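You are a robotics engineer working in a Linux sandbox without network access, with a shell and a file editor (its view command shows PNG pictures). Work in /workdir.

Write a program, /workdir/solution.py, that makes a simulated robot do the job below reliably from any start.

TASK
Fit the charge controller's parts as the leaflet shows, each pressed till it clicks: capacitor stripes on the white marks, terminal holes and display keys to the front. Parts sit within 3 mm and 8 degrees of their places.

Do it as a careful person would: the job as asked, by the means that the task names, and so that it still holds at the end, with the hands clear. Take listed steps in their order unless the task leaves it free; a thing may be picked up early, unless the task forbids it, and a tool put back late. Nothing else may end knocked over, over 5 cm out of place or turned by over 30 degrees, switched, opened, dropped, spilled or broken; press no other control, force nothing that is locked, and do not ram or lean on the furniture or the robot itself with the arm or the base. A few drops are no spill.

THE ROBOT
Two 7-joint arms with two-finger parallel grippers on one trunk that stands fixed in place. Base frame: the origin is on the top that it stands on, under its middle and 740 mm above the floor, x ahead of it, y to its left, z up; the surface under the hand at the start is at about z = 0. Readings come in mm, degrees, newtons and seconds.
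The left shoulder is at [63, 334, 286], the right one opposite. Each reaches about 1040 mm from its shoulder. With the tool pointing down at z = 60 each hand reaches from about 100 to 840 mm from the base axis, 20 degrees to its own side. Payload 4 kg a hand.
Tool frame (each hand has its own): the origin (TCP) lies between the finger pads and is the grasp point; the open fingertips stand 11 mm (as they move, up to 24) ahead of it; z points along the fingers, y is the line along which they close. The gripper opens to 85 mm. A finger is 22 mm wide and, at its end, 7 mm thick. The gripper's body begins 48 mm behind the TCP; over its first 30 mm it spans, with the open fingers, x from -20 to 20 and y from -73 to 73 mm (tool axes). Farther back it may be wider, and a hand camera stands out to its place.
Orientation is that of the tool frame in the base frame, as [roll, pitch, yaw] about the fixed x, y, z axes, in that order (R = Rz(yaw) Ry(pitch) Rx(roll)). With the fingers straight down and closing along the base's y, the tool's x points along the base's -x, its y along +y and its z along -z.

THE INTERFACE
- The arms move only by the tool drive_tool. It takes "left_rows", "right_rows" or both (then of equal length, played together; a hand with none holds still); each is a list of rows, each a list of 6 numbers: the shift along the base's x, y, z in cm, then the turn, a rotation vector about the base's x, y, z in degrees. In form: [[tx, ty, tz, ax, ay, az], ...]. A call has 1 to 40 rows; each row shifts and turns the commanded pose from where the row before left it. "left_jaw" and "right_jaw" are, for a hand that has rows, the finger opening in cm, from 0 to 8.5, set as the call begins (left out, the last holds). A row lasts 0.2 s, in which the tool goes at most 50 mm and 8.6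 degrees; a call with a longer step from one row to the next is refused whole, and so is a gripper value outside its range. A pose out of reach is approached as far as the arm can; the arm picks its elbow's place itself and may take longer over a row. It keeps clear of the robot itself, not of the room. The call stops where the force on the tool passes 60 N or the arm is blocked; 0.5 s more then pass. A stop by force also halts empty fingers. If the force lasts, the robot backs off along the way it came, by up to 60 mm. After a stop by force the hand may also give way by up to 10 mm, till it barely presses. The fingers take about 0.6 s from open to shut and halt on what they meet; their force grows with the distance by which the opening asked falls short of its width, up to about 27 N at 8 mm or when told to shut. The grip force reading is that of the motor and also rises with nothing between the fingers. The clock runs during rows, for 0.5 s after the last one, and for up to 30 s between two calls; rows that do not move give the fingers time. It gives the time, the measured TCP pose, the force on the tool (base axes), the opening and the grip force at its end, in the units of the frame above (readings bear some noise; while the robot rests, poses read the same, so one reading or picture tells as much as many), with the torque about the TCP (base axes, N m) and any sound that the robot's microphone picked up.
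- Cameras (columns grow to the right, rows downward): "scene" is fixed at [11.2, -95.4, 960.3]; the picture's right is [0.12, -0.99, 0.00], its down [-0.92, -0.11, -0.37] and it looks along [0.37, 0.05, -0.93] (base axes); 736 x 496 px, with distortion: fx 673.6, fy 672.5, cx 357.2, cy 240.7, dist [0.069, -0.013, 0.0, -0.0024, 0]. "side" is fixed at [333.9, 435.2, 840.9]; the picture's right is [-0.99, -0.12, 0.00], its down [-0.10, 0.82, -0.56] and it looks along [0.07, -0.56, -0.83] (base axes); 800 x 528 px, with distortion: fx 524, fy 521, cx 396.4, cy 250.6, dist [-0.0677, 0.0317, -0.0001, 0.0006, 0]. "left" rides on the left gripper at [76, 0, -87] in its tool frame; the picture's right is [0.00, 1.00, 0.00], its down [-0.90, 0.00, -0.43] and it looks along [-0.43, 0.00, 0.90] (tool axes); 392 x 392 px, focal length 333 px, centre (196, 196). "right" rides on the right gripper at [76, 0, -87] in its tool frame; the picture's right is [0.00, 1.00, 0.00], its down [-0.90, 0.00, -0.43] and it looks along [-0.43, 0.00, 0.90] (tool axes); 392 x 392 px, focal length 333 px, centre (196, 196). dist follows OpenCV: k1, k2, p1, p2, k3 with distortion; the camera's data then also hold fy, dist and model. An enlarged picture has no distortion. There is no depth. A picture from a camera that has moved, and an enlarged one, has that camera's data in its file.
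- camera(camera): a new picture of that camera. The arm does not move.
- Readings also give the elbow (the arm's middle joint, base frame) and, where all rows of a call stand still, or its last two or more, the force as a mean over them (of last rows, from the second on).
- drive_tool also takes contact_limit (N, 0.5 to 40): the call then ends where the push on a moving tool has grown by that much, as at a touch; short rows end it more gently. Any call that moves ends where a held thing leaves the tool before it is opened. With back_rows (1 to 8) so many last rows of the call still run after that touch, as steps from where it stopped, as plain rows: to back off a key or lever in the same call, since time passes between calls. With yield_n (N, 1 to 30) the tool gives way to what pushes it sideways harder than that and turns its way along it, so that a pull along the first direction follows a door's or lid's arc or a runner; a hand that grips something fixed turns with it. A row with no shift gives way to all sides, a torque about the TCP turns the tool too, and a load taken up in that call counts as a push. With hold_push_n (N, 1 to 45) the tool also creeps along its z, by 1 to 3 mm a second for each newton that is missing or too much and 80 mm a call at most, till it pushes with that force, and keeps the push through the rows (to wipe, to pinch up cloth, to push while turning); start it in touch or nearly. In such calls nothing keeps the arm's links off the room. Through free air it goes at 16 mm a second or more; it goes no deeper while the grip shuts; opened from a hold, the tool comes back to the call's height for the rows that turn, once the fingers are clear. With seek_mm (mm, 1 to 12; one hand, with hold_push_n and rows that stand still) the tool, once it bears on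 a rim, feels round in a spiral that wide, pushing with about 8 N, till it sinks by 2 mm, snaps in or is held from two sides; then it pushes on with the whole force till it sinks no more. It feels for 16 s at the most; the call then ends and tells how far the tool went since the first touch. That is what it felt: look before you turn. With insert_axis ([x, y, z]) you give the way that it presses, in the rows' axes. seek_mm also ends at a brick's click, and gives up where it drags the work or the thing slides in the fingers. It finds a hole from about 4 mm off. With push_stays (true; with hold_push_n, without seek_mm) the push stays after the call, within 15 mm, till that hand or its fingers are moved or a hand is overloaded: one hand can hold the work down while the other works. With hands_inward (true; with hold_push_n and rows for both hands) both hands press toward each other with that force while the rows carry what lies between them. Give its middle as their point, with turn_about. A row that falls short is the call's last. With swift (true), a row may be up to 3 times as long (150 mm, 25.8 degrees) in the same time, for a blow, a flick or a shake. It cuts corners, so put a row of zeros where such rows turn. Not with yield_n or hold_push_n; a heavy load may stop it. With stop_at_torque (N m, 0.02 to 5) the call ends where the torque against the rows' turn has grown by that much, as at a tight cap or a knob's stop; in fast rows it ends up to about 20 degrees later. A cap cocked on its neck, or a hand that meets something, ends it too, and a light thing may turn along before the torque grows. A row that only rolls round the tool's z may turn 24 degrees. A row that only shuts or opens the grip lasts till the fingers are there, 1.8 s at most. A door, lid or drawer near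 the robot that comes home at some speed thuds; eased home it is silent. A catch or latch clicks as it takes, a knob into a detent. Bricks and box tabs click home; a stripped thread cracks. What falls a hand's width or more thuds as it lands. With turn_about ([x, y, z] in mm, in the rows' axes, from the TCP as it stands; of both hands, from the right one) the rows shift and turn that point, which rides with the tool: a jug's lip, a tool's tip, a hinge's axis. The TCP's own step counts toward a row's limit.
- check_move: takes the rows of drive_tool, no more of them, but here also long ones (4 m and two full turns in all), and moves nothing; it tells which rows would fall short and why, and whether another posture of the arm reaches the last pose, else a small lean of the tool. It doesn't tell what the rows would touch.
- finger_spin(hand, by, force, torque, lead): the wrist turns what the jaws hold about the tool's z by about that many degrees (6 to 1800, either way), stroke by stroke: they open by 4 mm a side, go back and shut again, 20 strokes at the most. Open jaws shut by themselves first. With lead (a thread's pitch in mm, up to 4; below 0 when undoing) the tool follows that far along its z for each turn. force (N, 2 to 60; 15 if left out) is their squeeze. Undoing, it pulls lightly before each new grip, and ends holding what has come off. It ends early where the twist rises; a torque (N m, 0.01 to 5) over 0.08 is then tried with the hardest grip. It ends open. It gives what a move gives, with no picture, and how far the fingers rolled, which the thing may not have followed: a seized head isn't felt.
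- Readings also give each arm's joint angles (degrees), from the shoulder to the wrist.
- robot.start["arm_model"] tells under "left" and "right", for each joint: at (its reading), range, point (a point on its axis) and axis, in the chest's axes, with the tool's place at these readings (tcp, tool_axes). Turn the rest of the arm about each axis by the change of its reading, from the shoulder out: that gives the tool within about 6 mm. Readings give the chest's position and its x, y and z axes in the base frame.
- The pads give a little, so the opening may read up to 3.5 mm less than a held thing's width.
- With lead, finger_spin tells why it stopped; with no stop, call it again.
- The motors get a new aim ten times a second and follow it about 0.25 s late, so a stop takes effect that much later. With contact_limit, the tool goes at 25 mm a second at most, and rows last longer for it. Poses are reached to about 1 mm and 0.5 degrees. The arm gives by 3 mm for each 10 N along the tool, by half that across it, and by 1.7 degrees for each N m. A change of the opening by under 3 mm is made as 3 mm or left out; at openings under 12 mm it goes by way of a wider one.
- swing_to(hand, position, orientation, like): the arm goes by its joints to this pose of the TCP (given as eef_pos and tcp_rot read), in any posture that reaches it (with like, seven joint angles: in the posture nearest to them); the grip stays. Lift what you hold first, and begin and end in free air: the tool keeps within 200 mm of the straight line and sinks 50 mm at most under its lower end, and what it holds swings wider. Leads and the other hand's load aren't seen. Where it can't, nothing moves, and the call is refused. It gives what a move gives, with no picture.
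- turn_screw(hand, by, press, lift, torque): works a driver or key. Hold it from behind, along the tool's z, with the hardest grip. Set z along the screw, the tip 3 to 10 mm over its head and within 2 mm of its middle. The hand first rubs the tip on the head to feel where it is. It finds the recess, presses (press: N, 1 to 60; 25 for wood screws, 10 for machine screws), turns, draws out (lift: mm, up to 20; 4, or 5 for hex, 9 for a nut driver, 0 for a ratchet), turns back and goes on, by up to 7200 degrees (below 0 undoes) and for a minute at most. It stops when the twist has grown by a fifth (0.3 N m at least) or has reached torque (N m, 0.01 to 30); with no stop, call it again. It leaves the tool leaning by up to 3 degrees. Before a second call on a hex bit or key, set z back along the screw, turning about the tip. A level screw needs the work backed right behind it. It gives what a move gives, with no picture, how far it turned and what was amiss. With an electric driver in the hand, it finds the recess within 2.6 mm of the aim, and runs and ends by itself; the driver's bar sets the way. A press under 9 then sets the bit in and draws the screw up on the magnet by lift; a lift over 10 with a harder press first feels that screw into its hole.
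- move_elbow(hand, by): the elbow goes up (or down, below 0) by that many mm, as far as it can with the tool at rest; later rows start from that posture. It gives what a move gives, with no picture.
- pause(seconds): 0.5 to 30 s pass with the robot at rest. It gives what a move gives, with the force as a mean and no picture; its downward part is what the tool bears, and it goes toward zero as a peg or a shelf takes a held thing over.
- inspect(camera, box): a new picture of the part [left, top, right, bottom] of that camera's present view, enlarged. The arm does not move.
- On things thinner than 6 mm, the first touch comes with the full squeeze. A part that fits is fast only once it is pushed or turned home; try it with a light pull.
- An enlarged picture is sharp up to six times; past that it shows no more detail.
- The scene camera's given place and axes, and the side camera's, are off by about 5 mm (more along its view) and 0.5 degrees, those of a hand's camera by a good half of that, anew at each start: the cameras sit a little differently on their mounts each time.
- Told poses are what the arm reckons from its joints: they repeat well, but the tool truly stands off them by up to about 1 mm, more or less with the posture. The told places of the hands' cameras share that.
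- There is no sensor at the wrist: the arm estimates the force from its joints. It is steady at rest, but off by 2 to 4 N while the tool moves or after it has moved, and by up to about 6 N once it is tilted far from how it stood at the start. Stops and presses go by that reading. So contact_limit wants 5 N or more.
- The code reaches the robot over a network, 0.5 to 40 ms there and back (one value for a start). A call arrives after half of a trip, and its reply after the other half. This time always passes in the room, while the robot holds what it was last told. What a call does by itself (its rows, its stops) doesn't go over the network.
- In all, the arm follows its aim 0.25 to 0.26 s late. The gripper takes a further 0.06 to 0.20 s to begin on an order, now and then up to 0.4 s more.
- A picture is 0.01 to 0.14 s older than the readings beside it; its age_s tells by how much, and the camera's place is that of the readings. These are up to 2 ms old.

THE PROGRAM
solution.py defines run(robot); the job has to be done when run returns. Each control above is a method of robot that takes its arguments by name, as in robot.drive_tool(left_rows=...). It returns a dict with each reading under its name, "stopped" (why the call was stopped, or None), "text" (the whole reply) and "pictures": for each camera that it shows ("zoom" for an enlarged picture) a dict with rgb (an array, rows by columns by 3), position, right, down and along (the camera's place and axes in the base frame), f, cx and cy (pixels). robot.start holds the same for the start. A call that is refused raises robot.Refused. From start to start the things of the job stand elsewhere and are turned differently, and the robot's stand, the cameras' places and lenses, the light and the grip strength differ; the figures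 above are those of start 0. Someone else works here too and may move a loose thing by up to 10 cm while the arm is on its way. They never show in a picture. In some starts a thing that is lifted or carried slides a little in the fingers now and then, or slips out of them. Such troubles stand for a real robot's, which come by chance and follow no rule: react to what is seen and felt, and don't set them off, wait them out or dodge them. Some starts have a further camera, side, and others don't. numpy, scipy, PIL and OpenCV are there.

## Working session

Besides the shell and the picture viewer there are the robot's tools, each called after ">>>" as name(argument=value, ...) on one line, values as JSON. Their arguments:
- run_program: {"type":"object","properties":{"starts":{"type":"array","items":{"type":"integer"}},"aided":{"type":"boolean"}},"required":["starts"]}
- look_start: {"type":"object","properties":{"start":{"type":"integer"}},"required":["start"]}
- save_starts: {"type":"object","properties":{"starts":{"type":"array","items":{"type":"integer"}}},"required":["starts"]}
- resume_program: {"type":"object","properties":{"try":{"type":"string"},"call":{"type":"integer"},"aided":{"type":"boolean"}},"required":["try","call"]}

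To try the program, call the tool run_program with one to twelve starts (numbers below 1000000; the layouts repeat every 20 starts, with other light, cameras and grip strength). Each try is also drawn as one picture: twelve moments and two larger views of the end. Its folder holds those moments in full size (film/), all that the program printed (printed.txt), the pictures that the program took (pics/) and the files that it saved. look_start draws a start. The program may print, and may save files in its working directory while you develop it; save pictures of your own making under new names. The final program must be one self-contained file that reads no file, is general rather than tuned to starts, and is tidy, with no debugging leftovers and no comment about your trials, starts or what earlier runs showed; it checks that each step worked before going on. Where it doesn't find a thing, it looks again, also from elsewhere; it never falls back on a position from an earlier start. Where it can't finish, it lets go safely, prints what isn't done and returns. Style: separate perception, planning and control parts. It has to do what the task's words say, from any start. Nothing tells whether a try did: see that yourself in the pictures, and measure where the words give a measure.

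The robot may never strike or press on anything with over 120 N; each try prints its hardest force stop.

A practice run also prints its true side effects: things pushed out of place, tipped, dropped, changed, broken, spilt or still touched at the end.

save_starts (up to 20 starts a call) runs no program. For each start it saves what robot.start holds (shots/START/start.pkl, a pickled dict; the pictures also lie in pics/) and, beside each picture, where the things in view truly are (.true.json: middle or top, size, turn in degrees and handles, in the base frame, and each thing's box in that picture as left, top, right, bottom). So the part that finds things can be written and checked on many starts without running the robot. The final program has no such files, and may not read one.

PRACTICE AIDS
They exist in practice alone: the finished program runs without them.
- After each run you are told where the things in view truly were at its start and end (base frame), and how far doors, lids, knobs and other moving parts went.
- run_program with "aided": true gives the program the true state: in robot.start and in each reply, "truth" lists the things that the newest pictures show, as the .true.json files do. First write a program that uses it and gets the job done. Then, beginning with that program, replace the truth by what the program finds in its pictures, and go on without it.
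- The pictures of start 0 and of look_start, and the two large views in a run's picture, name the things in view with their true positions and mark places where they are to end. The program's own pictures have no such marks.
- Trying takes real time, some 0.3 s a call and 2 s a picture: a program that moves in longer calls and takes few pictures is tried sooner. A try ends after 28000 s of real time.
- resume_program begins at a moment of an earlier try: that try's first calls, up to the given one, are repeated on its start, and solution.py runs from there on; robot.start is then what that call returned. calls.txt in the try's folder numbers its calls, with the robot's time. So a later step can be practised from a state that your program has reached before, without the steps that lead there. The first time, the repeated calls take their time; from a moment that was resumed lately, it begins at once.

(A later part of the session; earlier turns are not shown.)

```bash
cd /workdir && cat src/33_calib.py src/33_ground.py src/33_loose.py src/34_bench.py
```

```text
def calibrate(views, board):
    """Finds how a hand's camera truly sits on its mount, from pictures of the board in several postures.

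    Gives the camera's correction, the board's pose and the least support of any picture.
    """
    fits = []
    for view in views:
        _, guess = search(view, [(BOARD, np.eye(4))], board[:3, 3], 20.0, heading(board) + np.arange(-3, 3.1, 1.5), 1.5)
        fits.append(fit_pose([view], BOARD, guess, (8, 8, 8, 1, 1, 2), reaches=(3.0, 2.0, 1.0, 0.5)))
    start = shift(*fits[0].pose[:2, 3], BOARD_HEIGHT) @ turn(z=heading(fits[0].pose))

    def misfit(values):
        correction, pose = nudge(values[:6]), start @ nudge(values[6:])
        rows = [values / (3, 3, 5, 0.3, 0.3, 0.3, 20, 20, 0.7, 0.05, 0.05, 5)]
        for view, fit in zip(views, fits):
            seen = view.told @ correction @ inverse(view.pose) @ fit.pose
            rows.append(offset(pose, seen) / (0.25, 0.25, 0.25, 0.12, 0.12, 0.05))
        return np.concatenate(rows)

    values = least_squares(misfit, np.zeros(12), loss="soft_l1", f_scale=2.0).x
    return nudge(values[:6]), start @ nudge(values[6:]), min(fit.support for fit in fits)



def disc(radius):
    return cv2.getStructuringElement(cv2.MORPH_ELLIPSE, (2 * int(radius) + 1,) * 2)


def is_table(colours):
    """Which colours have the hue of the table, in light or in shade."""
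    red, green, blue = np.moveaxis(colours + 3, -1, 0)
    return (red < 0.3 * (green + blue)) & (np.abs(np.log(blue / green)) < 0.3) & (green > 15)


MAP_CORNER, MAP_SIZE = np.array([-100, -800]), np.array([1000, 1600])


class Ground:
    """Where the pictures have shown bare table. Anything else that isn't part of the job is in the way."""

    CELL, LOW, TALL = 5, 55.0, 500.0

    def __init__(self):
        x, y = np.meshgrid(*(np.arange(0, size, self.CELL) + self.CELL / 2 for size in MAP_SIZE))
        self.grid = np.stack([x + MAP_CORNER[0], y + MAP_CORNER[1], np.zeros_like(x)], axis=-1)
        self.bare = np.zeros(x.shape, bool)

    def note(self, view):
        pixels = view.project(self.grid)
        self.bare |= view.inside(pixels) & is_table(view.sample(pixels))

    def is_bare(self, places):
        x, y = np.moveaxis(np.clip(places[..., :2] - MAP_CORNER, 0, MAP_SIZE - 1) // self.CELL, -1, 0).astype(int)
        return self.bare[y, x]

    def heights(self, known):
        """For each cell, how high a strange thing may stand there: narrow ones are taken as low."""
        free = cv2.morphologyEx(self.bare.astype(np.uint8), cv2.MORPH_OPEN, disc(1))
        for shape, pose in known:
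            corners = (carry(pose, shape.corners) - self.grid[0, 0])[:, :2] / self.CELL
            hull = cv2.convexHull(np.round(corners).astype(np.int32))
            cv2.fillConvexPoly(free, hull, 1)
            cv2.polylines(free, [hull], True, 1, 5)
        low, tall = (cv2.morphologyEx(1 - free, cv2.MORPH_OPEN, disc(radius)) for radius in (2, 8))
        return np.maximum(low * self.LOW, tall * self.TALL).astype(np.float32)


def affinity(colours, others):
    """How alike colours are, from 0 to 1. Light and shade count little."""
    first, second = ((each + 10) @ OPPONENT for each in (colours, others))
    hue = first[..., 1:] / first[..., :1] - second[..., 1:] / second[..., :1]
    return 1 / (1 + 36 * dot(hue, hue) + 1.4 * np.log(first[..., 0] / second[..., 0]) ** 2)


def grain(colours):
    """A picture's edges as vectors of twice their angle, so that light on dark counts as dark on light."""
    smooth = likeness(colours)
    right, down = (cv2.Sobel(smooth, -1, *order, scale=1 / 8) for order in ((1, 0), (0, 1)))
    power = dot(right, right) + dot(down, down) + 4.0
    return np.dstack([dot(right, right) - dot(down, down), 2 * dot(right, down)]) / power[..., None]


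def facing(point, eye):
    """The frame at a point whose z axis goes to the eye."""
    sight = unit(eye - point)
    return shift(*point) @ turn(*unit(np.cross(UP, sight)) * np.degrees(np.arccos(sight[2])))


class Album:
    """How a kind of part looks from all sides: its edges, and where it shows each of its colours."""

    EYE, BACKDROP, CHANCE = 200 * UP, (255, 0, 255), 0.2

    def __init__(self, kind):
        self.kind, corners = kind, kind.shape.corners
        self.middle = (corners.min(axis=0) + corners.max(axis=0)) / 2
        self.radius = length(corners - self.middle).max()
        self.cell = max(1.0, self.radius / 16)
        self.half = int(self.radius / self.cell) + 3
        self.palette = np.unique(kind.shape.colours, axis=0)
        pictures, poses = [], []
        for tilt in np.arange(0, 181, 22.5):
            for roll in np.linspace(0, 360, max(4 * round(4 * np.sin(np.radians(tilt))), 1), endpoint=False):
                pose = turn(x=tilt) @ turn(z=roll)
                layers = self.portrait(pose)
                for angle in range(0, 360, 10):
                    warp = cv2.getRotationMatrix2D((2 * self.half,) * 2, -angle, 1.0) / 2
                    picture = cv2.warpAffine(layers, warp, (2 * self.half + 1,) * 2, flags=cv2.INTER_NEAREST)
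                    picture[..., :2] = picture[..., :2] @ turn(z=2 * angle)[:2, :2].T
                    pictures.append(picture)
                    poses.append(turn(z=angle) @ pose)
        self.pictures, self.poses = np.array(pictures), np.array(poses)
        self.colour = self.palette[self.pictures[..., 2:].sum(axis=(0, 1, 2)).argmax()]
        self.dues = 0.3 * (self.pictures[..., :2] ** 2).sum(axis=(1, 2, 3))

    def plane(self, margin):
        return level_grid(np.zeros(3), (self.half + margin + 0.1) * self.cell, self.cell / 2)

    def portrait(self, pose):
        """The part's edges and the patches of its colours, seen from above when it is turned to that pose."""
        plane, scene = self.plane(0), Scene([(self.kind.shape, pose @ shift(*-self.middle))])
        _, number, normal = scene.cast(self.EYE, unit(plane - self.EYE).reshape(-1, 3))
        paints = np.where(number[:, None] < 0, self.BACKDROP, scene.colours[number]).reshape(plane.shape)
        shading = (0.9 + normal @ (0.1, 0.15, 0.1)).reshape(*plane.shape[:2], 1)
        patches = [(paints == paint).all(axis=2) for paint in self.palette]
        return cv2.GaussianBlur(np.dstack([grain(paints * shading), *patches]).astype(np.float32), (0, 0), 1.0)

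    def match(self, view, frame, known, reach):
        """How well a view agrees with each picture, at each shift of up to `reach` cells in a frame's plane."""
        plane = carry(frame, self.plane(reach))
        colours = flattened(view, plane, self.cell / 2)
        behind = known.paint(view.eye, unit(plane - view.eye).reshape(-1, 3))[0].reshape(plane.shape)
        usual = np.maximum(affinity(colours, behind), self.CHANCE)
        odds = [0.15 * np.tanh(np.log(affinity(colours, paint) / usual)) for paint in self.palette]
        layers = cv2.GaussianBlur(np.dstack([grain(colours), *odds]).astype(np.float32), (0, 0), 1.5)[::2, ::2]
        windows = np.lib.stride_tricks.sliding_window_view(layers, self.pictures.shape[1:])
        scores = self.pictures.reshape(len(self.poses), -1) @ windows.reshape((2 * reach + 1) ** 2, -1).T
        return (scores - self.dues[:, None]).reshape(-1, 2 * reach + 1, 2 * reach + 1)

    def spot(self, view, ray, known, reach):
        """The best agreement near a line of sight, and where the part's middle would then be."""
        distance = min(known.cast(view.eye, ray[None])[0][0], view.eye[2] / -ray[2])
        frame = facing(view.eye + ray * (distance - 10), view.eye)
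        scores = self.match(view, frame, known, reach).max(axis=0)
        row, column = np.array(np.unravel_index(scores.argmax(), scores.shape)) - reach
        return scores.max(), carry(frame, (column * self.cell, row * self.cell, 0))

    def guesses(self, views, point, known, count=3):
        """The poses near a point, in different attitudes, that agree best with all the views together."""
        reach, steps = int(16 / self.cell), lattice((-8, 8), (-8, 8), (-14, 16), 1.2 * self.cell)
        frames = [facing(point, view.eye) for view in views]
        poses, total = frames[0] @ self.poses, 0.0
        for view, frame in zip(views, frames):
            own, seen = (Rotation.from_matrix(each[:, :3, :3]).as_quat() for each in (self.poses, inverse(frame) @ poses))
            column, row = np.clip(np.round(steps @ frame[:3, :2] / self.cell).astype(int) + reach, 0, 2 * reach).T
            total += self.match(view, frame, known, reach)[np.abs(seen @ own.T).argmax(axis=1)][:, row, column]
        chosen, axes = [], [2] if self.kind.round else [0, 1, 2]
        for index in np.argsort(-total.max(axis=1))[:400]:
            pose = shift(*steps[total[index].argmax()]) @ poses[index] @ shift(*-self.middle)
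            new = all(np.abs(np.diag(inverse(pose) @ other)[axes]).min() < 0.87 for other in chosen)
            if new and len(chosen) < count and not known.buries(self.kind.shape, pose):
                chosen.append(pose)
        return chosen


def sightings(view, album, bench, fingers, near):
    """The places where a hand's picture may show a part that isn't accounted for, the likeliest first."""
    known = Scene([fingers, *bench.things()])
    pixels = np.dstack(np.meshgrid(*(np.arange(0, size, 2.0) for size in view.size)))
    rays, colours = view.rays(pixels), view.sample(pixels)
    behind, things = (np.array(rows) for rows in zip(*(known.paint(view.eye, row) for row in rays)))
    places = view.eye - rays * (view.eye[2] / rays[..., 2:])
    familiar = (things > 0) | bench.ground.is_bare(places)
    colours *= np.median(behind[familiar].sum(axis=1) / (colours[familiar].sum(axis=1) + 1))
    hue = affinity(colours, 0.9 * album.colour)
    odd_colours = np.maximum(hue - np.maximum(affinity(colours, behind), album.CHANCE), 0)
    odd_edges = np.maximum(length(grain(colours)) - cv2.dilate(length(grain(behind)), disc(1)), 0)
    hidden = cv2.dilate((things == 0).astype(np.uint8), disc(6))
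    evidence = (odd_colours + hue * odd_edges) * np.where(familiar, 1, 0.2) * (1 - hidden)
    blur = album.radius / 8 * view.focal[0] / view.eye[2]
    evidence = cv2.GaussianBlur(evidence, (0, 0), blur) / (1 + (length(places - near) / 120) ** 2)
    peaks = np.argwhere((evidence == cv2.dilate(evidence, disc(3 * blur))) & (evidence > 0.003))
    peaks = sorted(map(tuple, peaks), key=lambda peak: -evidence[peak])[:12]
    spots = [(evidence[peak], *album.spot(view, rays[peak], known, 8)) for peak in peaks]
    return [point for _, _, point in sorted(spots, key=lambda spot: -spot[0] * max(spot[1], 10))]


def resemblance(views, shape, pose, others):
    """How well a shape at that pose agrees with the pictures, in its pattern of light and dark and in its colours."""
    corners, scene, results = carry(pose, shape.corners), Scene([(shape, pose), *others]), []
    middle = corners.mean(axis=0)
    for view in views:
        plane = carry(facing(middle, view.eye), level_grid(np.zeros(3), length(corners - middle).max(), 0.5))
        painted, things = scene.paint(view.eye, unit(plane - view.eye).reshape(-1, 3))
        own = cv2.erode((things == 0).reshape(plane.shape[:2]).astype(np.uint8), disc(1)) > 0
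        pictures = painted.reshape(plane.shape), flattened(view, plane, 0.5)
        if own.sum() > 50:
            model, seen = (tones - tones.mean(axis=0) for tones in (likeness(each)[own] for each in pictures))
            power = (dot(model, model).mean() + 9) * (dot(seen, seen).mean() + 9)
            results.append((dot(model, seen).mean() / np.sqrt(power), affinity(*pictures)[own].mean()))
    return np.mean(results or [(0, 0)], axis=0)


def find_loose(views, album, point, others):
    """The pose of a part that lies near a point in any attitude, or None. The first view is the one from above."""
    kind, known, middle = album.kind, Scene(others), shift(z=album.kind.size[2] / 2)

    def best(guesses):
        fits = [fit_pose(views, kind.shape, guess, (3, 3, 3, 8, 8, 8), others, (2.5, 1.5, 1.0, 0.5)) for guess in guesses]
        return max(fits, key=lambda fit: fit.support + 0.5 * resemblance(views, kind.shape, fit.pose, others)[0])

    def turned(pose, turns):
        return [pose @ middle @ each @ inverse(middle) for each in turns]

    _, point = album.spot(views[0], unit(point - views[0].eye), known, 5)
    guesses = album.guesses(views, point, known)
    if not guesses:
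        return None
    fit = best(guesses)
    if fit.support < 0.7:
        fit = best(turned(fit.pose, [turn(*axis) for axis in np.r_[[(0, 0, 0)], np.eye(3), -np.eye(3)] * 10]))
    rolls = np.arange(0, kind.period, 30 if kind.round else 180)
    fit = best(turned(fit.pose, [turn(x=flip) @ turn(z=roll) for flip in (0, 180) for roll in rolls]))
    pattern, colouring = resemblance(views, kind.shape, fit.pose, others)
    note("loose", kind.middle(fit.pose), lean(fit.pose), heading(fit.pose), fit.support, fit.extent, pattern, colouring)
    whole = sum(Outline(view, kind.shape, fit.pose, Scene([(kind.shape, fit.pose)])).expected.sum() for view in views)
    plausible = fit.support > 0.42 and fit.extent > 0.5 * whole and pattern > 0.15 and colouring > 0.25
    return fit.pose if plausible and not known.buries(kind.shape, fit.pose) else None

@dataclass(eq=False)
class Fixture:
    """The board or a tray, with the arm on whose side it stands."""
    name: str
    shape: Shape
    side: str
    pose: np.ndarray


@dataclass(eq=False)
class Site:
    """A seat on the board or a slot in a tray."""
    fixture: Fixture
    place: np.ndarray

    @property
    def pose(self):
        return self.fixture.pose @ self.place


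@dataclass(eq=False)
class Part:
    """A part, the slot that it came in and its seat. It stands in a site, is loose at a pose, or is to be sought."""
    kind: Kind
    slot: Site
    seat: Site
    site: Site = None
    loose: np.ndarray = None
    last: np.ndarray = None
    clicked: bool = False
    misses: tuple = ()

    @property
    def pose(self):
        return self.site.pose if self.site else self.loose

    @property
    def seated(self):
        return self.site is not None and self.site.fixture is self.seat.fixture

    @property
    def fitted(self):
        return self.seated and self.clicked

    def lose(self, last):
        self.site, self.loose, self.last = None, None, last

    def settle(self, pose):
        """Notes where it was seen: in its seat, in its slot, or loose."""
        self.site, self.loose = None, pose
        for home, period in ((self.seat, self.kind.period), (self.slot, 180)):
            for angle in range(0, 360, period):
                site = Site(home.fixture, home.place @ turn(z=angle))
                x, y, z, *_, roll = offset(site.pose, pose)
                plain = self.kind.round and self.kind.period < 360
                if np.hypot(x, y) < 2 and z < self.kind.lead - 1.2 and lean(pose) < 8 and (plain or abs(roll) < 8):
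                    self.site = site
        self.clicked &= self.seated and pose[2, 3] < self.seat.pose[2, 3] + 1.5


class Bench:
    """What is known of the board, the trays and the parts."""

    def __init__(self):
        self.board = Fixture("board", BOARD, "left", None)
        self.trays = [Fixture(f"{side} tray", tray_shape(packing), side, None)
                      for side, packing in zip(("left", "right"), PACKING)]
        slots = [(kind, Site(tray, shift(x, y) @ turn(z=angle)))
                 for tray, packing in zip(self.trays, PACKING) for kind, x, y, angle in packing]
        self.parts = []
        for kind, place in LEAFLET:
            _, slot = slots.pop([packed for packed, _ in slots].index(kind))
            self.parts.append(Part(kind, slot, Site(self.board, shift(*place)), slot))
        self.ground = Ground()

    def contents(self, fixture):
        """A fixture and the parts that stand in it, in its own frame."""
        return [(fixture.shape, np.eye(4))] + [(part.kind.shape, part.site.place) for part in self.parts
                                               if part.site and part.site.fixture is fixture]

    def things(self, *but):
        """Each shape on the bench with its pose, leaving out some."""
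        return ([(each.shape, each.pose) for each in (self.board, *self.trays) if each not in but] +
                [(part.kind.shape, part.pose) for part in self.parts if part not in but and part.pose is not None])


def find_fixture(view, contents, middle, radius, headings):
    """A fixture's pose in a hand's picture, from its own edges and those of the parts in it."""
    _, guess = locate(view, contents, middle, radius, headings)
    whole = Shape([replace(solid, pose=pose @ solid.pose) for shape, pose in contents for solid in shape.solids], 2.0)
    guess = best_trial([view], whole, guess, trials(guess, span(4, 1), span(4, 1), 0, 0, 0, span(2, 1)), [], 0.7)
    return fit_pose([view], whole, guess, (3, 3, 0.1, 0.05, 0.05, 2), reaches=(2.0, 1.0, 0.7))


def find_again(view, fixture, others):
    """A fixture's pose in a picture from just over it, if it has hardly moved."""
    near = trials(fixture.pose, span(3, 0.6), span(3, 0.6), 0, 0, 0, 0)
    start = best_trial([view], fixture.shape, fixture.pose, near, others)
    return fit_pose([view], fixture.shape, start, (1, 1, 1, 0.03, 0.03, 0.1), others, (1.5, 0.7, 0.5))


def likelier(plain, bold, margin=0.08):
    """Of two fits the first, unless the second is clearly better."""
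    return bold if bold.support > plain.support + margin else plain


def find_near(views, kind, guess, others, reach):
    """A part that lies as `guess` has it, though it may have been shifted by `reach` and turned a little."""
    swivel = 0.5 if kind.round and abs(guess[2, 2]) > 0.98 else 3.0
    spread = (3, 3, 0.3 * len(views) ** 2, 0.01, 0.01, swivel)
    near = trials(guess, span(reach, 0.8), span(reach, 0.8), 0, 0, 0, span(swivel, 3))
    starts = guess, best_trial(views[-1:], kind.shape, guess, near, others)
    return likelier(*(fit_pose(views, kind.shape, start, spread, others) for start in starts), margin=0.0)


def find_held(view, kind, held, others):
    """An upright part between the fingers. It was at `held` in the tool's frame, but may have slid or turned since."""
    shape, expected = kind.shape, view.tool @ held
    axes = turn(z=heading(view.tool @ turn(z=90)) + 90)
    roll = 30.0 * (kind.round and kind.period == 360)

    def fit(start, *spread):
        return fit_pose([view], shape, start, spread, others, (0.7, 0.5), axes)

    def seek(start, *ranges):
        return best_trial([view], shape, start, trials(start, *ranges, axes=axes), others, blur=0.3)

    still = fit(expected, 0.03, 0.03, 0.3, 0.05, 0.05, 0.05)
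    sunk = seek(expected, 0, 0, np.arange(-9, 4, 0.3), 0, 0, span(roll, 3))
    slid = fit(sunk, 0.03, 0.03, 1.0, 0.05, 0.05, 0.05 + roll / 10)
    tipped = seek(slid.pose, span(3, 0.5), 0, span(2, 0.5), 0, span(12, 2), 0)
    askew = fit(tipped, 1.0, 0.1, 1.0, 0.3, 3.0, 0.05 + roll / 10)
    note("held", still.support, slid.support, askew.support, offset(expected, askew.pose))
    return likelier(likelier(still, slid), askew, 0.12)


def find_proud(view, kind, seat, others):
    """A part that stands in its seat, though perhaps not home."""
    start = best_trial([view], kind.shape, seat, trials(seat, 0, 0, np.arange(-1, kind.lead + 1, 0.4), 0, 0, 0), others)
    return fit_pose([view], kind.shape, start, (0.5, 0.5, 1, 1, 1, 1), others, (1.5, 1.0, 0.5))
```

```bash
cd /workdir && cat src/40_plan.py src/41_kin.py src/42_grasp.py
```

```text
# ==========================================================================
# Planning
# ==========================================================================

def tool_pose(position, angle, pitch=0.0):
    """Fingers down, the tool's x (the camera's side) towards `angle`; at a pitch of 25 the camera looks straight down."""
    return shift(*position) @ turn(z=angle) @ turn(x=180) @ turn(y=pitch)


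def looking_at(point, distance, angle, pitch=0.0):
    """The tool's pose at which its camera has `point` in the middle of the picture."""
    camera = tool_pose((0, 0, 0), angle, pitch) @ CAMERA_MOUNT
    return tool_pose(np.asarray(point) - carry(camera, (0, 0, distance)), angle, pitch)


def path(start, end, step):
    """Poses along the straight way from one to the other."""
    way = offset(start, end)
    count = int(np.ceil(max(length(way[:3]) / step, length(way[3:]) / 8.0, 1)))
    return [start @ nudge(way * part / count) for part in range(1, count + 1)]


def raised(pose, height):
    """The pose, lifted to that height if it is lower."""
    return shift(z=max(height - pose[2, 3], 0.0)) @ pose


REST = {"left": tool_pose((300, 320, 220), 270), "right": tool_pose((300, -350, 220), 270)}
RAISED = {"left": tool_pose((412, 329, 660), 360, 40), "right": tool_pose((412, -329, 660), 360, 40)}
CALIBRATION_LOOKS = ((260, 270, 25), (210, 270, -5), (240, 360, 10), (210, 450, 0), (260, 450, 25))
REVIEW_LOOK = (240, 270, 0)
TRAVEL_HEIGHT = 125.0
PITCHES = range(-30, 71, 5)

# Where on the bench each fixture is sought, at which headings, and the steps from there to further viewpoints.
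REGIONS = {"board": ((330, -50, BOARD_HEIGHT), np.arange(-150, -29, 7.5)),
           "left tray": ((330, 190, TRAY_HEIGHT), np.arange(-180, 1, 7.5)),
           "right tray": ((330, -290, TRAY_HEIGHT), np.arange(-180, 1, 7.5))}
SEARCH_STEPS = ((0, 0, 0), (100, 0, 0), (-100, 0, 0), (0, 90, 0), (0, -90, 0))

# Where a part that meets a rim is tried next, across and along the line on which the fingers close, and how firmly.
FEELERS = ((0, 0, 10), (0, 0, 15), (0.8, 0, 10), (-0.8, 0, 10), (0, 0.6, 10), (0, -0.6, 10),
           (0, 0, 23), (1.6, 0, 10), (-1.6, 0, 10), (2.4, 0, 10), (-2.4, 0, 10))


def hunting_order(last):
    """Where to look for a lost part, at which headings of the hand, and how many sightings to follow up there."""
    places = sorted((np.array([x, y, 0.0]) for x in (190, 340, 500) for y in (210, -50, -310)),
                    key=lambda place: length(place - last))
    for middles, count in (([last], 3), (places, 2), ([last], 12), (places, 5)):
        for middle, angles in product(middles, ((270, 315), (405, 450))):
            yield middle, angles, count


def side_of(place):
    return "left" if place[1] > -60 else "right"


def overview(point, arm, angles=(270, 315, 360, 405, 450)):
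    """A pose from which an arm's camera looks down on the point and a good way round it."""
    poses = [looking_at(point, 340, angle, pitch) for pitch in (20, 5) for angle in angles]
    return min(poses, key=lambda pose: arm.posture(pose)[0] + 0.3 * lean(pose))


def squeezed(kind, held):
    """A part's pose in the tool's frame once the pads have centred it and laid it flat."""
    middle, line = kind.middle(held), held[1, :3]
    if kind.round and abs(line[2]) < 0.72:
        face = unit(line * (1, 1, 0))
    else:
        face = np.sign(line) * (np.abs(line) == np.abs(line).max())
    swing = np.cross(held[:3, :3] @ unit(face), (0, 1, 0))
    return shift(*middle * (1, 0, 1)) @ turn(*unit(swing) * np.degrees(np.arcsin(length(swing)))) @ shift(*-middle) @ held

def bends(matrix):
    """The two sets of turns about z, y and z that make up a rotation."""
    bend = np.degrees(np.arccos(np.clip(matrix[2, 2], -1, 1)))
    first = np.degrees(np.arctan2(matrix[1, 2], matrix[0, 2]))
    last = heading(inverse(turn(z=first) @ turn(y=bend)) @ matrix)
    return np.array([first, bend, last]), wrapped(np.array([first + 180, -bend, last + 180]))


class Kinematics:
    """An arm's joints: where they put the tool, and which posture suits a pose of the tool."""

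    MARGINS = np.array([30, 15, 30, 2.5, 30, 10, 20])
    SIDEWAYS = 100.0

    def __init__(self, model, chest):
        self.angles, self.ranges = np.array(model["at"]), np.array(model["range"])
        self.points, self.axes = np.array(model["point"]) + chest, np.array(model["axis"])
        self.tool = shift(*np.array(model["tcp"]) + chest)
        self.tool[:3, :3] = np.array(model["tool_axes"]).T
        links = self.links(np.zeros(7))
        joints = [carry(links[i], self.points[i]) for i in (1, 3, 5)] + [self.pose(np.zeros(7))[:3, 3]]
        self.shoulder, (self.upper, self.fore, self.hand) = joints[0], length(np.diff(joints, axis=0))
        self.senses = np.array([np.sign((link[:3, :3] @ axis).sum()) for link, axis in zip(links, self.axes)])

    def links(self, angles):
        links = [np.eye(4)]
        for point, axis, change in zip(self.points, self.axes, angles - self.angles):
            links.append(links[-1] @ shift(*point) @ turn(*axis * change) @ shift(*-point))
        return links

    def pose(self, angles):
        return self.links(angles)[7] @ self.tool

    def outboard(self, points):
        """How far the points stand out beside the room that the robot takes itself."""
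        return max(np.abs(np.asarray(points)[..., 1]).max() - abs(self.shoulder[1]) - self.SIDEWAYS, 0.0)

    def solve(self, tool, swivel):
        """The strain and the joint angles for a tool pose, the elbow turned by `swivel` from its highest place."""
        wrist = carry(tool, (0, 0, -self.hand))
        reach, way = length(wrist - self.shoulder), unit(wrist - self.shoulder)
        along = (reach ** 2 + self.upper ** 2 - self.fore ** 2) / (2 * reach)
        if reach > self.upper + self.fore - 8 or along >= self.upper:
            return np.inf, None
        hinge = turn(*way * swivel)[:3, :3] @ unit(np.cross(UP, way))
        upper = (way * along + np.cross(way, hinge) * np.sqrt(self.upper ** 2 - along ** 2)) / self.upper
        elbow = self.shoulder + upper * self.upper
        frame = np.eye(4)
        frame[:3, :3] = np.c_[np.cross(hinge, upper), hinge, upper]
        fold = np.degrees(np.arccos(np.clip(upper @ unit(wrist - elbow), -1, 1)))
        first = min(bends(frame), key=lambda a: abs(a[0]) + abs(a[2]))
        last = min(bends(inverse(frame @ turn(y=fold)) @ tool @ turn(z=180)), key=lambda a: abs(a[0]))
        angles = np.r_[first, fold, last] * self.senses
        if (np.abs(angles - self.ranges.mean(axis=1)) > np.ptp(self.ranges, axis=1) / 2 - self.MARGINS).any():
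            return np.inf, None
        camera = carry(tool, CAMERA_MOUNT[:3, 3] * 0.5)
        strain = (swivel / 25) ** 2 + ((angles[[2, 4, 6]] / (90, 90, 120)) ** 2).sum()
        return strain + (self.outboard([elbow, wrist, camera]) / 10) ** 2, angles

    def posture(self, *tools):
        """The least strain with which the arm takes all these poses, and its joint angles for the first."""
        best = np.inf, None
        for swivel in sorted(span(45, 15), key=abs):
            if (swivel / 25) ** 2 < best[0]:
                strains, angles = zip(*(self.solve(tool, swivel) for tool in tools))
                if max(strains) < best[0]:
                    best = max(strains), angles[0]
        return best

    def dip(self, start, end):
        """How far the tool sinks under its lower end while the joints go from one posture to the other."""
        heights = [self.pose(start + (end - start) * share)[2, 3] for share in np.linspace(0, 1, 9)]
        return min(heights[0], heights[-1]) - min(heights)


class Relief:
    """How high the things on the bench stand, with a margin round each. One part may be left out."""

    def __init__(self, bench, but=None):
        cells = np.zeros(MAP_SIZE[::-1], np.float32)
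        hulls = [carry(pose, hull) for shape, pose in bench.things(but) for hull in shape.hulls]
        for hull in sorted(hulls, key=lambda points: points[:, 2].max()):
            outline = cv2.convexHull(np.round((hull[:, :2] - MAP_CORNER) * 16).astype(np.int32))
            cv2.fillConvexPoly(cells, outline, max(float(hull[:, 2].max()), 0.0), shift=4)
        strange = cv2.resize(bench.ground.heights(bench.things()), tuple(MAP_SIZE), interpolation=cv2.INTER_NEAREST)
        self.cells = np.maximum(cv2.dilate(cells, disc(1)), strange)

    def heights(self, points):
        x, y = np.clip(np.round(points[..., :2] - MAP_CORNER).astype(int), 0, MAP_SIZE - 1).T
        return self.cells[y, x].T

    def clearance(self, points):
        return float((points[:, 2] - self.heights(points)).min())

    def admits(self, tool, width, opening):
        """Whether the hand touches nothing at that pose, while its fingers go between these two openings."""
        return self.clearance(carry(tool, hand_points(round(width), round(opening)))) > 0.3

    def clearings(self, middle, count=5):
        """Places on the table, round a point, with the most room about them."""
        room = cv2.distanceTransform((self.cells <= 0).astype(np.uint8), cv2.DIST_L2, 5)
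        places = lattice((-200, 100), (-300, 300), (0, 0), 20)[::2] + middle * (1, 1, 0)
        x, y = np.clip(np.round(places[:, :2] - MAP_CORNER).astype(int), 0, MAP_SIZE - 1).T
        chosen = []
        for index in np.argsort(0.05 * length(places - middle) - np.minimum(room[y, x], 75)):
            if room[y[index], x[index]] > 35 and all(length(places[index] - other) > 95 for other in chosen):
                chosen.append(places[index])
        return chosen[:count]


@lru_cache(maxsize=None)
def hand_points(width, opening):
    """Points that fill the hand, in the tool's frame, while its fingers go between these two openings."""
    tip, inner, outer = fingertip(width), width / 2, opening / 2
    finger = np.concatenate([lattice((-11, 11), (inner, outer + 7), (tip - 37, tip), 3),
                             lattice((-8, 8), (outer + 7, outer + 14), (tip - 37, tip - 9), 4),
                             lattice((-20, 20), (inner, outer + 36), (-60, tip - 40), 8)])
    return np.concatenate([finger, finger * (1, -1, 1), lattice((-40, 40), (-48, 48), (-140, -78), 16),
                           lattice((-20, 20), (-48, 48), (-78, -48), 12), lattice((40, 105), (-24, 24), (-125, -75), 10),
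                           lattice((-46, 46), (-46, 46), (-350, -140), 23)])


def viewpoints(point, relief, arm, count):
    """Poses from which an arm's camera sees a point: from above first, then aslant from different sides."""
    options = []
    for angle, pitch in product(range(0, 360, 45), (25, 10, -10, 55)):
        tool = looking_at(point, 180, angle, pitch)
        sight = (tool @ CAMERA_MOUNT)[:3, 2]
        tool = shift(*sight * min((TRAVEL_HEIGHT - tool[2, 3]) / sight[2], 0.0)) @ tool
        strain, angles = arm.posture(tool)
        if strain < 30 and relief.admits(tool, 85, 85):
            options.append((tool, sight, strain, angles))
    chosen = []

    def merit(option):
        _, sight, strain, angles = option
        if not chosen:
            return -2 * length(sight + UP) - 0.03 * strain
        apart = min(length(sight - other[1]) for other in chosen)
        return apart - 0.01 * strain - 0.0005 * np.abs(angles - chosen[-1][3]).max()

    while options and len(chosen) < count:
        chosen.append(options.pop(int(np.argmax([merit(option) for option in options]))))
    return [option[0] for option in chosen]


@dataclass
class Grasp:
    """A way to hold a part.

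    tool: its pose in the part's frame as the fingers close. held: the part's
    pose in the tool's frame once they have. width: of the part between the
    pads. extent: of all of it along that line. true: the squeeze hardly turns
    it. firm: it also bears a press.
    """
    tool: np.ndarray
    held: np.ndarray
    width: float
    extent: float
    true: bool
    firm: bool
    cost: float


def closing_lines(kind, pose):
    """The directions in a part's frame, level enough as it lies, along which fingers can grip it; with their costs."""
    if not kind.round:
        lines = [(np.eye(3)[0], 0.0)] if kind is DISPLAY else [(np.eye(3)[0], 6.0), (np.eye(3)[1], 0.0)]
    elif abs(pose[2, 2]) > 0.98:
        lines = [(turn(z=angle)[:3, 1], abs(angle) / 45) for angle in range(-75, 91, 15)]
    else:
        lines = [(unit(np.cross(pose[2, :3], UP)), 0.0)]
    return [(line, cost) for line, cost in lines + [(UP, 30.0)] if abs(pose[2, :3] @ line) < 0.72]


def flanks(kind, held):
    """What the pads meet of a part at that pose in the tool's frame.

    Gives the places (x, z) on a 1 mm grid, and for each pad how far the part
    stands out there and whether it is flat to the pad.
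    """
    corners = carry(held, kind.shape.corners)
    x, z = np.meshgrid(*(np.arange(corners[:, axis].min() + 0.4, corners[:, axis].max(), 1.0) for axis in (0, 2)))
    places, scene, sides = np.c_[x.ravel(), z.ravel()], Scene([(kind.shape, held)]), []
    for side in (1, -1):
        eyes = np.insert(places, 1, 100 * side, axis=1)
        distance, _, normals = scene.cast(eyes, np.tile((0.0, -side, 0.0), (len(eyes), 1)))
        sides.append((100 - distance, normals[:, 1] * side > 0.96))
    hit = np.isfinite(sides[0][0])
    return places[hit], np.array([out[hit] for out, _ in sides]), np.array([flat[hit] for _, flat in sides])


def grasps(kind, pose):
    """The ways to take a part as it lies, the best first. What stands round it is not considered."""
    middle, upright = kind.middle(pose), lean(pose) < 4
    lowest = pose[2, 3] + kind.tips if upright else carry(pose, kind.shape.corners)[:, 2].min() + 1.2
    alongs, heights = np.reshape(np.meshgrid(span(18, 1.5), lowest - middle[2] + np.array([0, 2, 4, 7, 10, 14])), (2, -1))
    found = []
    for (line, price), sense in product(closing_lines(kind, pose), (1, -1)):
        way = pose[:3, :3] @ line * sense
        frame = tool_pose(middle, np.degrees(np.arctan2(way[0], -way[1])))
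        lying = inverse(frame) @ pose
        level = squeezed(kind, lying)
        places, outs, flats = flanks(kind, level)
        extent = 2 * np.abs(carry(lying, kind.shape.corners)[:, 1]).max()
        for pitch in PITCHES:
            axes = turn(y=pitch)[:3, :3][::2, ::2]
            ends = np.c_[alongs, -heights - 11 * abs(axes[0, 1])]
            across, ahead = np.moveaxis((places - ends[:, None]) @ axes, -1, 0)
            under = (np.abs(across) < 11.5) & (ahead < 0.5)
            outermost = np.where(under[:, None], outs, -99.0).max(axis=2)
            touch = flats & (outs > outermost[..., None] - 0.6) & ((np.abs(across) < 10.5) & (ahead < -0.5))[:, None]
            areas = touch.sum(axis=2)
            for index in np.flatnonzero((areas.min(axis=1) >= 8) & (np.abs(np.diff(outermost)[:, 0]) < 1.5)):
                area, width = areas[index].min(), outermost[index].sum()
                centres = touch[index] @ places / areas[index, :, None]
                if length(centres[0] - centres[1]) < 3:
                    tool = shift(ends[index, 0], 0, ends[index, 1]) @ turn(y=pitch) @ shift(z=-fingertip(width))
                    margin = np.abs(across[index] @ touch[index, 0] / areas[index, 0])
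                    cost = (price + (pitch / 12) ** 2 + 150 / area + heights[index] - heights[0] +
                            (centres[0, 0] / 2) ** 2 + (margin / 4) ** 2 + (alongs[index] / 10) ** 2 + (way[2] * 10) ** 2)
                    true = abs(way[2]) < 0.15
                    found.append(Grasp(inverse(lying) @ tool, inverse(tool) @ level, width, extent,
                                       true, true and area >= 20, cost))
    return sorted(found, key=lambda grasp: grasp.cost)


def attitudes(kind, pose):
    """How a part can lie on the table: squarely as it lies now, then tipped onto a side, the steadiest first."""
    axis = np.abs(pose[2, :3]).argmax()
    down = unit(pose[2, :3] * (1, 1, 0)) if kind.round and axis < 2 else np.eye(3)[axis] * np.sign(pose[2, axis])
    swing = np.cross(pose[:3, :3] @ down, UP)
    flat = turn(*unit(swing) * np.degrees(np.arcsin(length(swing)))) @ pose
    lines = [line for line, _ in closing_lines(kind, flat)][::3 if kind.round else 1] if axis == 2 else []

    def wobble(attitude):
        corners, middle = carry(attitude, kind.shape.corners), carry(attitude, kind.shape.corners.mean(axis=0))
        feet = corners[corners[:, 2] < corners[:, 2].min() + 1.5]
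        return length((feet.mean(axis=0) - middle)[:2]) + (middle[2] - feet[:, 2].min()) / 2

    return [flat, *sorted((flat @ turn(*line * angle) for line in lines for angle in (90, -90)), key=wobble)]


@dataclass
class Plan:
    """An arm, its grasp, how far it opens for it, and the pose to which it brings the part."""
    side: str
    grasp: Grasp
    opening: float
    goal: np.ndarray
    cost: float


def is_foreign(arm, place):
    """Whether a place lies well on the other arm's side."""
    return (place[1] + 60) * np.sign(arm.shoulder[1]) < -110


def before(tool):
    """The pose from which the hand looks at what it is going to take."""
    return raised(tool @ shift(z=-75), TRAVEL_HEIGHT)


def is_steep(tool):
    """Whether the fingers point down enough, and close nearly level, for work on the bench."""
    pitch = np.degrees(np.arctan2(tool[2, 0], -tool[2, 2]))
    return abs(tool[2, 1]) < 0.2 and PITCHES[0] - 3 < pitch < PITCHES[-1] + 3


class Planner:
    """Finds the moves for one part, among the other things as they stand."""

    def __init__(self, bench, part, arms):
        self.bench, self.part, self.kind, self.arms = bench, part, part.kind, arms
        self.relief, self.strains = Relief(bench, part), {}

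    def strain(self, side, tool):
        """How hard it is for an arm to come to that pose from above; remembered for poses that are alike."""
        key = side, *np.round(tool[:3, :3], 1).flat, *np.round(tool[:3, 3] / 25)
        if key not in self.strains:
            arm = self.arms[side]
            strain = arm.posture(before(tool), raised(tool, TRAVEL_HEIGHT), tool)[0]
            self.strains[key] = strain + 25 * is_foreign(arm, tool[:3, 3]) if strain < 60 else np.inf
        return self.strains[key]

    def deliveries(self, grasp, goals):
        """The arms and goals to which a grasp can bring the part, with their costs."""
        for goal in goals:
            tool = goal @ inverse(grasp.held)
            if is_steep(tool) and self.relief.admits(tool, grasp.width, grasp.width + 5):
                for side in self.arms:
                    yield side, goal, self.strain(side, tool) + ((180 - lean(tool)) / 20) ** 2

    def move(self, pose, ways, goals):
        """The easiest plan that takes the part at a pose in one of these ways to one of the goals, or None."""
        best = None
        for grasp in ways:
            if best and grasp.cost > best.cost - 2:
                break
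            tool = pose @ grasp.tool
            gap = next((gap for gap in (12, 5) if self.relief.admits(tool, grasp.width, grasp.extent + gap)), None)
            for side, goal, cost in self.deliveries(grasp, goals if gap else ()):
                cost += grasp.cost + 12 / gap + self.strain(side, tool)
                if cost < (best.cost if best else np.inf):
                    best = Plan(side, grasp, grasp.extent + gap, goal, cost)
        return best

    def stops(self, attitude):
        """Poses in which the part can be laid down on open table, turned about the vertical from that one."""
        level = shift(*-self.kind.middle(attitude)) @ attitude
        level = shift(z=-carry(level, self.kind.shape.corners)[:, 2].min()) @ level
        return [shift(*place) @ turn(z=angle) @ level
                for place in self.relief.clearings(self.bench.board.pose[:3, 3]) for angle in range(0, 360, 30)]

    def lay_aside(self, ways, homes):
        """A plan that lays the part on open table, if possible so that the next move can take it to one of `homes`."""
        pose = self.part.pose
        flat, *tipped = attitudes(self.kind, pose)
        for attitude in (flat, *tipped):
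            stops = self.stops(attitude)
            onward = (way for way in grasps(self.kind, stops[0] if stops else attitude)
                      if any(cost < np.inf for _, _, cost in self.deliveries(way, homes)))
            onward = list(islice(onward, 40))[::4]
            plan = self.move(pose, ways, [stop for stop in stops if self.move(stop, onward, homes)])
            if plan:
                return plan
        return self.move(pose, ways, [stop for stop in self.stops(flat) if length(stop[:3, 3] - pose[:3, 3]) > 50])

    def next_move(self):
        """The next move on the part's way to its seat, or None; and the fixture in which it ends, or None.

        A part that lies badly goes by way of its slot, or is first laid down elsewhere.
        """
        pose, seat, slot = self.part.pose, self.part.seat, self.part.slot
        seats, slots = self.kind.turns(seat.pose), [slot.pose, slot.pose @ turn(z=180)]
        ways = [way for way in grasps(self.kind, pose)
                if all(length(offset(way.held, miss) / (2, 2, 2, 12, 12, 12)) > 1 for miss in self.part.misses)]
        routes = (([way for way in ways if way.firm], seats, seat.fixture),
                  ([way for way in ways if way.true and not self.part.site], slots, slot.fixture),
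                  ([way for way in ways if way.true], seats, seat.fixture))
        for choice, goals, fixture in routes:
            plan = self.move(pose, choice, goals)
            if plan:
                return plan, fixture
        return self.lay_aside(ways, seats + slots), None

    def riddance(self, side, tool, held, width):
        """A pose in which an arm can lay down the part that it holds so: on open table, or else where it is."""
        grasp, pose = Grasp(inverse(held), held, width, width, False, False, 0.0), tool @ held
        flat, *tipped = attitudes(self.kind, pose)
        for attitude in (*tipped, flat):
            options = [option for option in self.deliveries(grasp, self.stops(attitude)) if option[0] == side]
            _, goal, cost = min(options, key=lambda option: option[2], default=(side, None, np.inf))
            if cost < np.inf:
                return goal
        return shift(z=-self.relief.clearance(carry(pose, self.kind.shape.corners))) @ pose

    def press(self):
        """The side and the tool's pose for pressing on the part's top with shut fingers, or None."""
        top = carry(self.part.pose, (0, 0, self.kind.size[2] + fingertip(0)))
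        tools = [tool_pose(top, heading(self.part.pose) + angle) for angle in range(0, 360, 45)]
        options = [(side, tool) for side in self.arms for tool in tools
                   if self.relief.admits(shift(z=-2) @ tool, 0, 0) and self.strain(side, tool) < np.inf]
        return min(options, key=lambda option: self.strain(*option), default=None)
```

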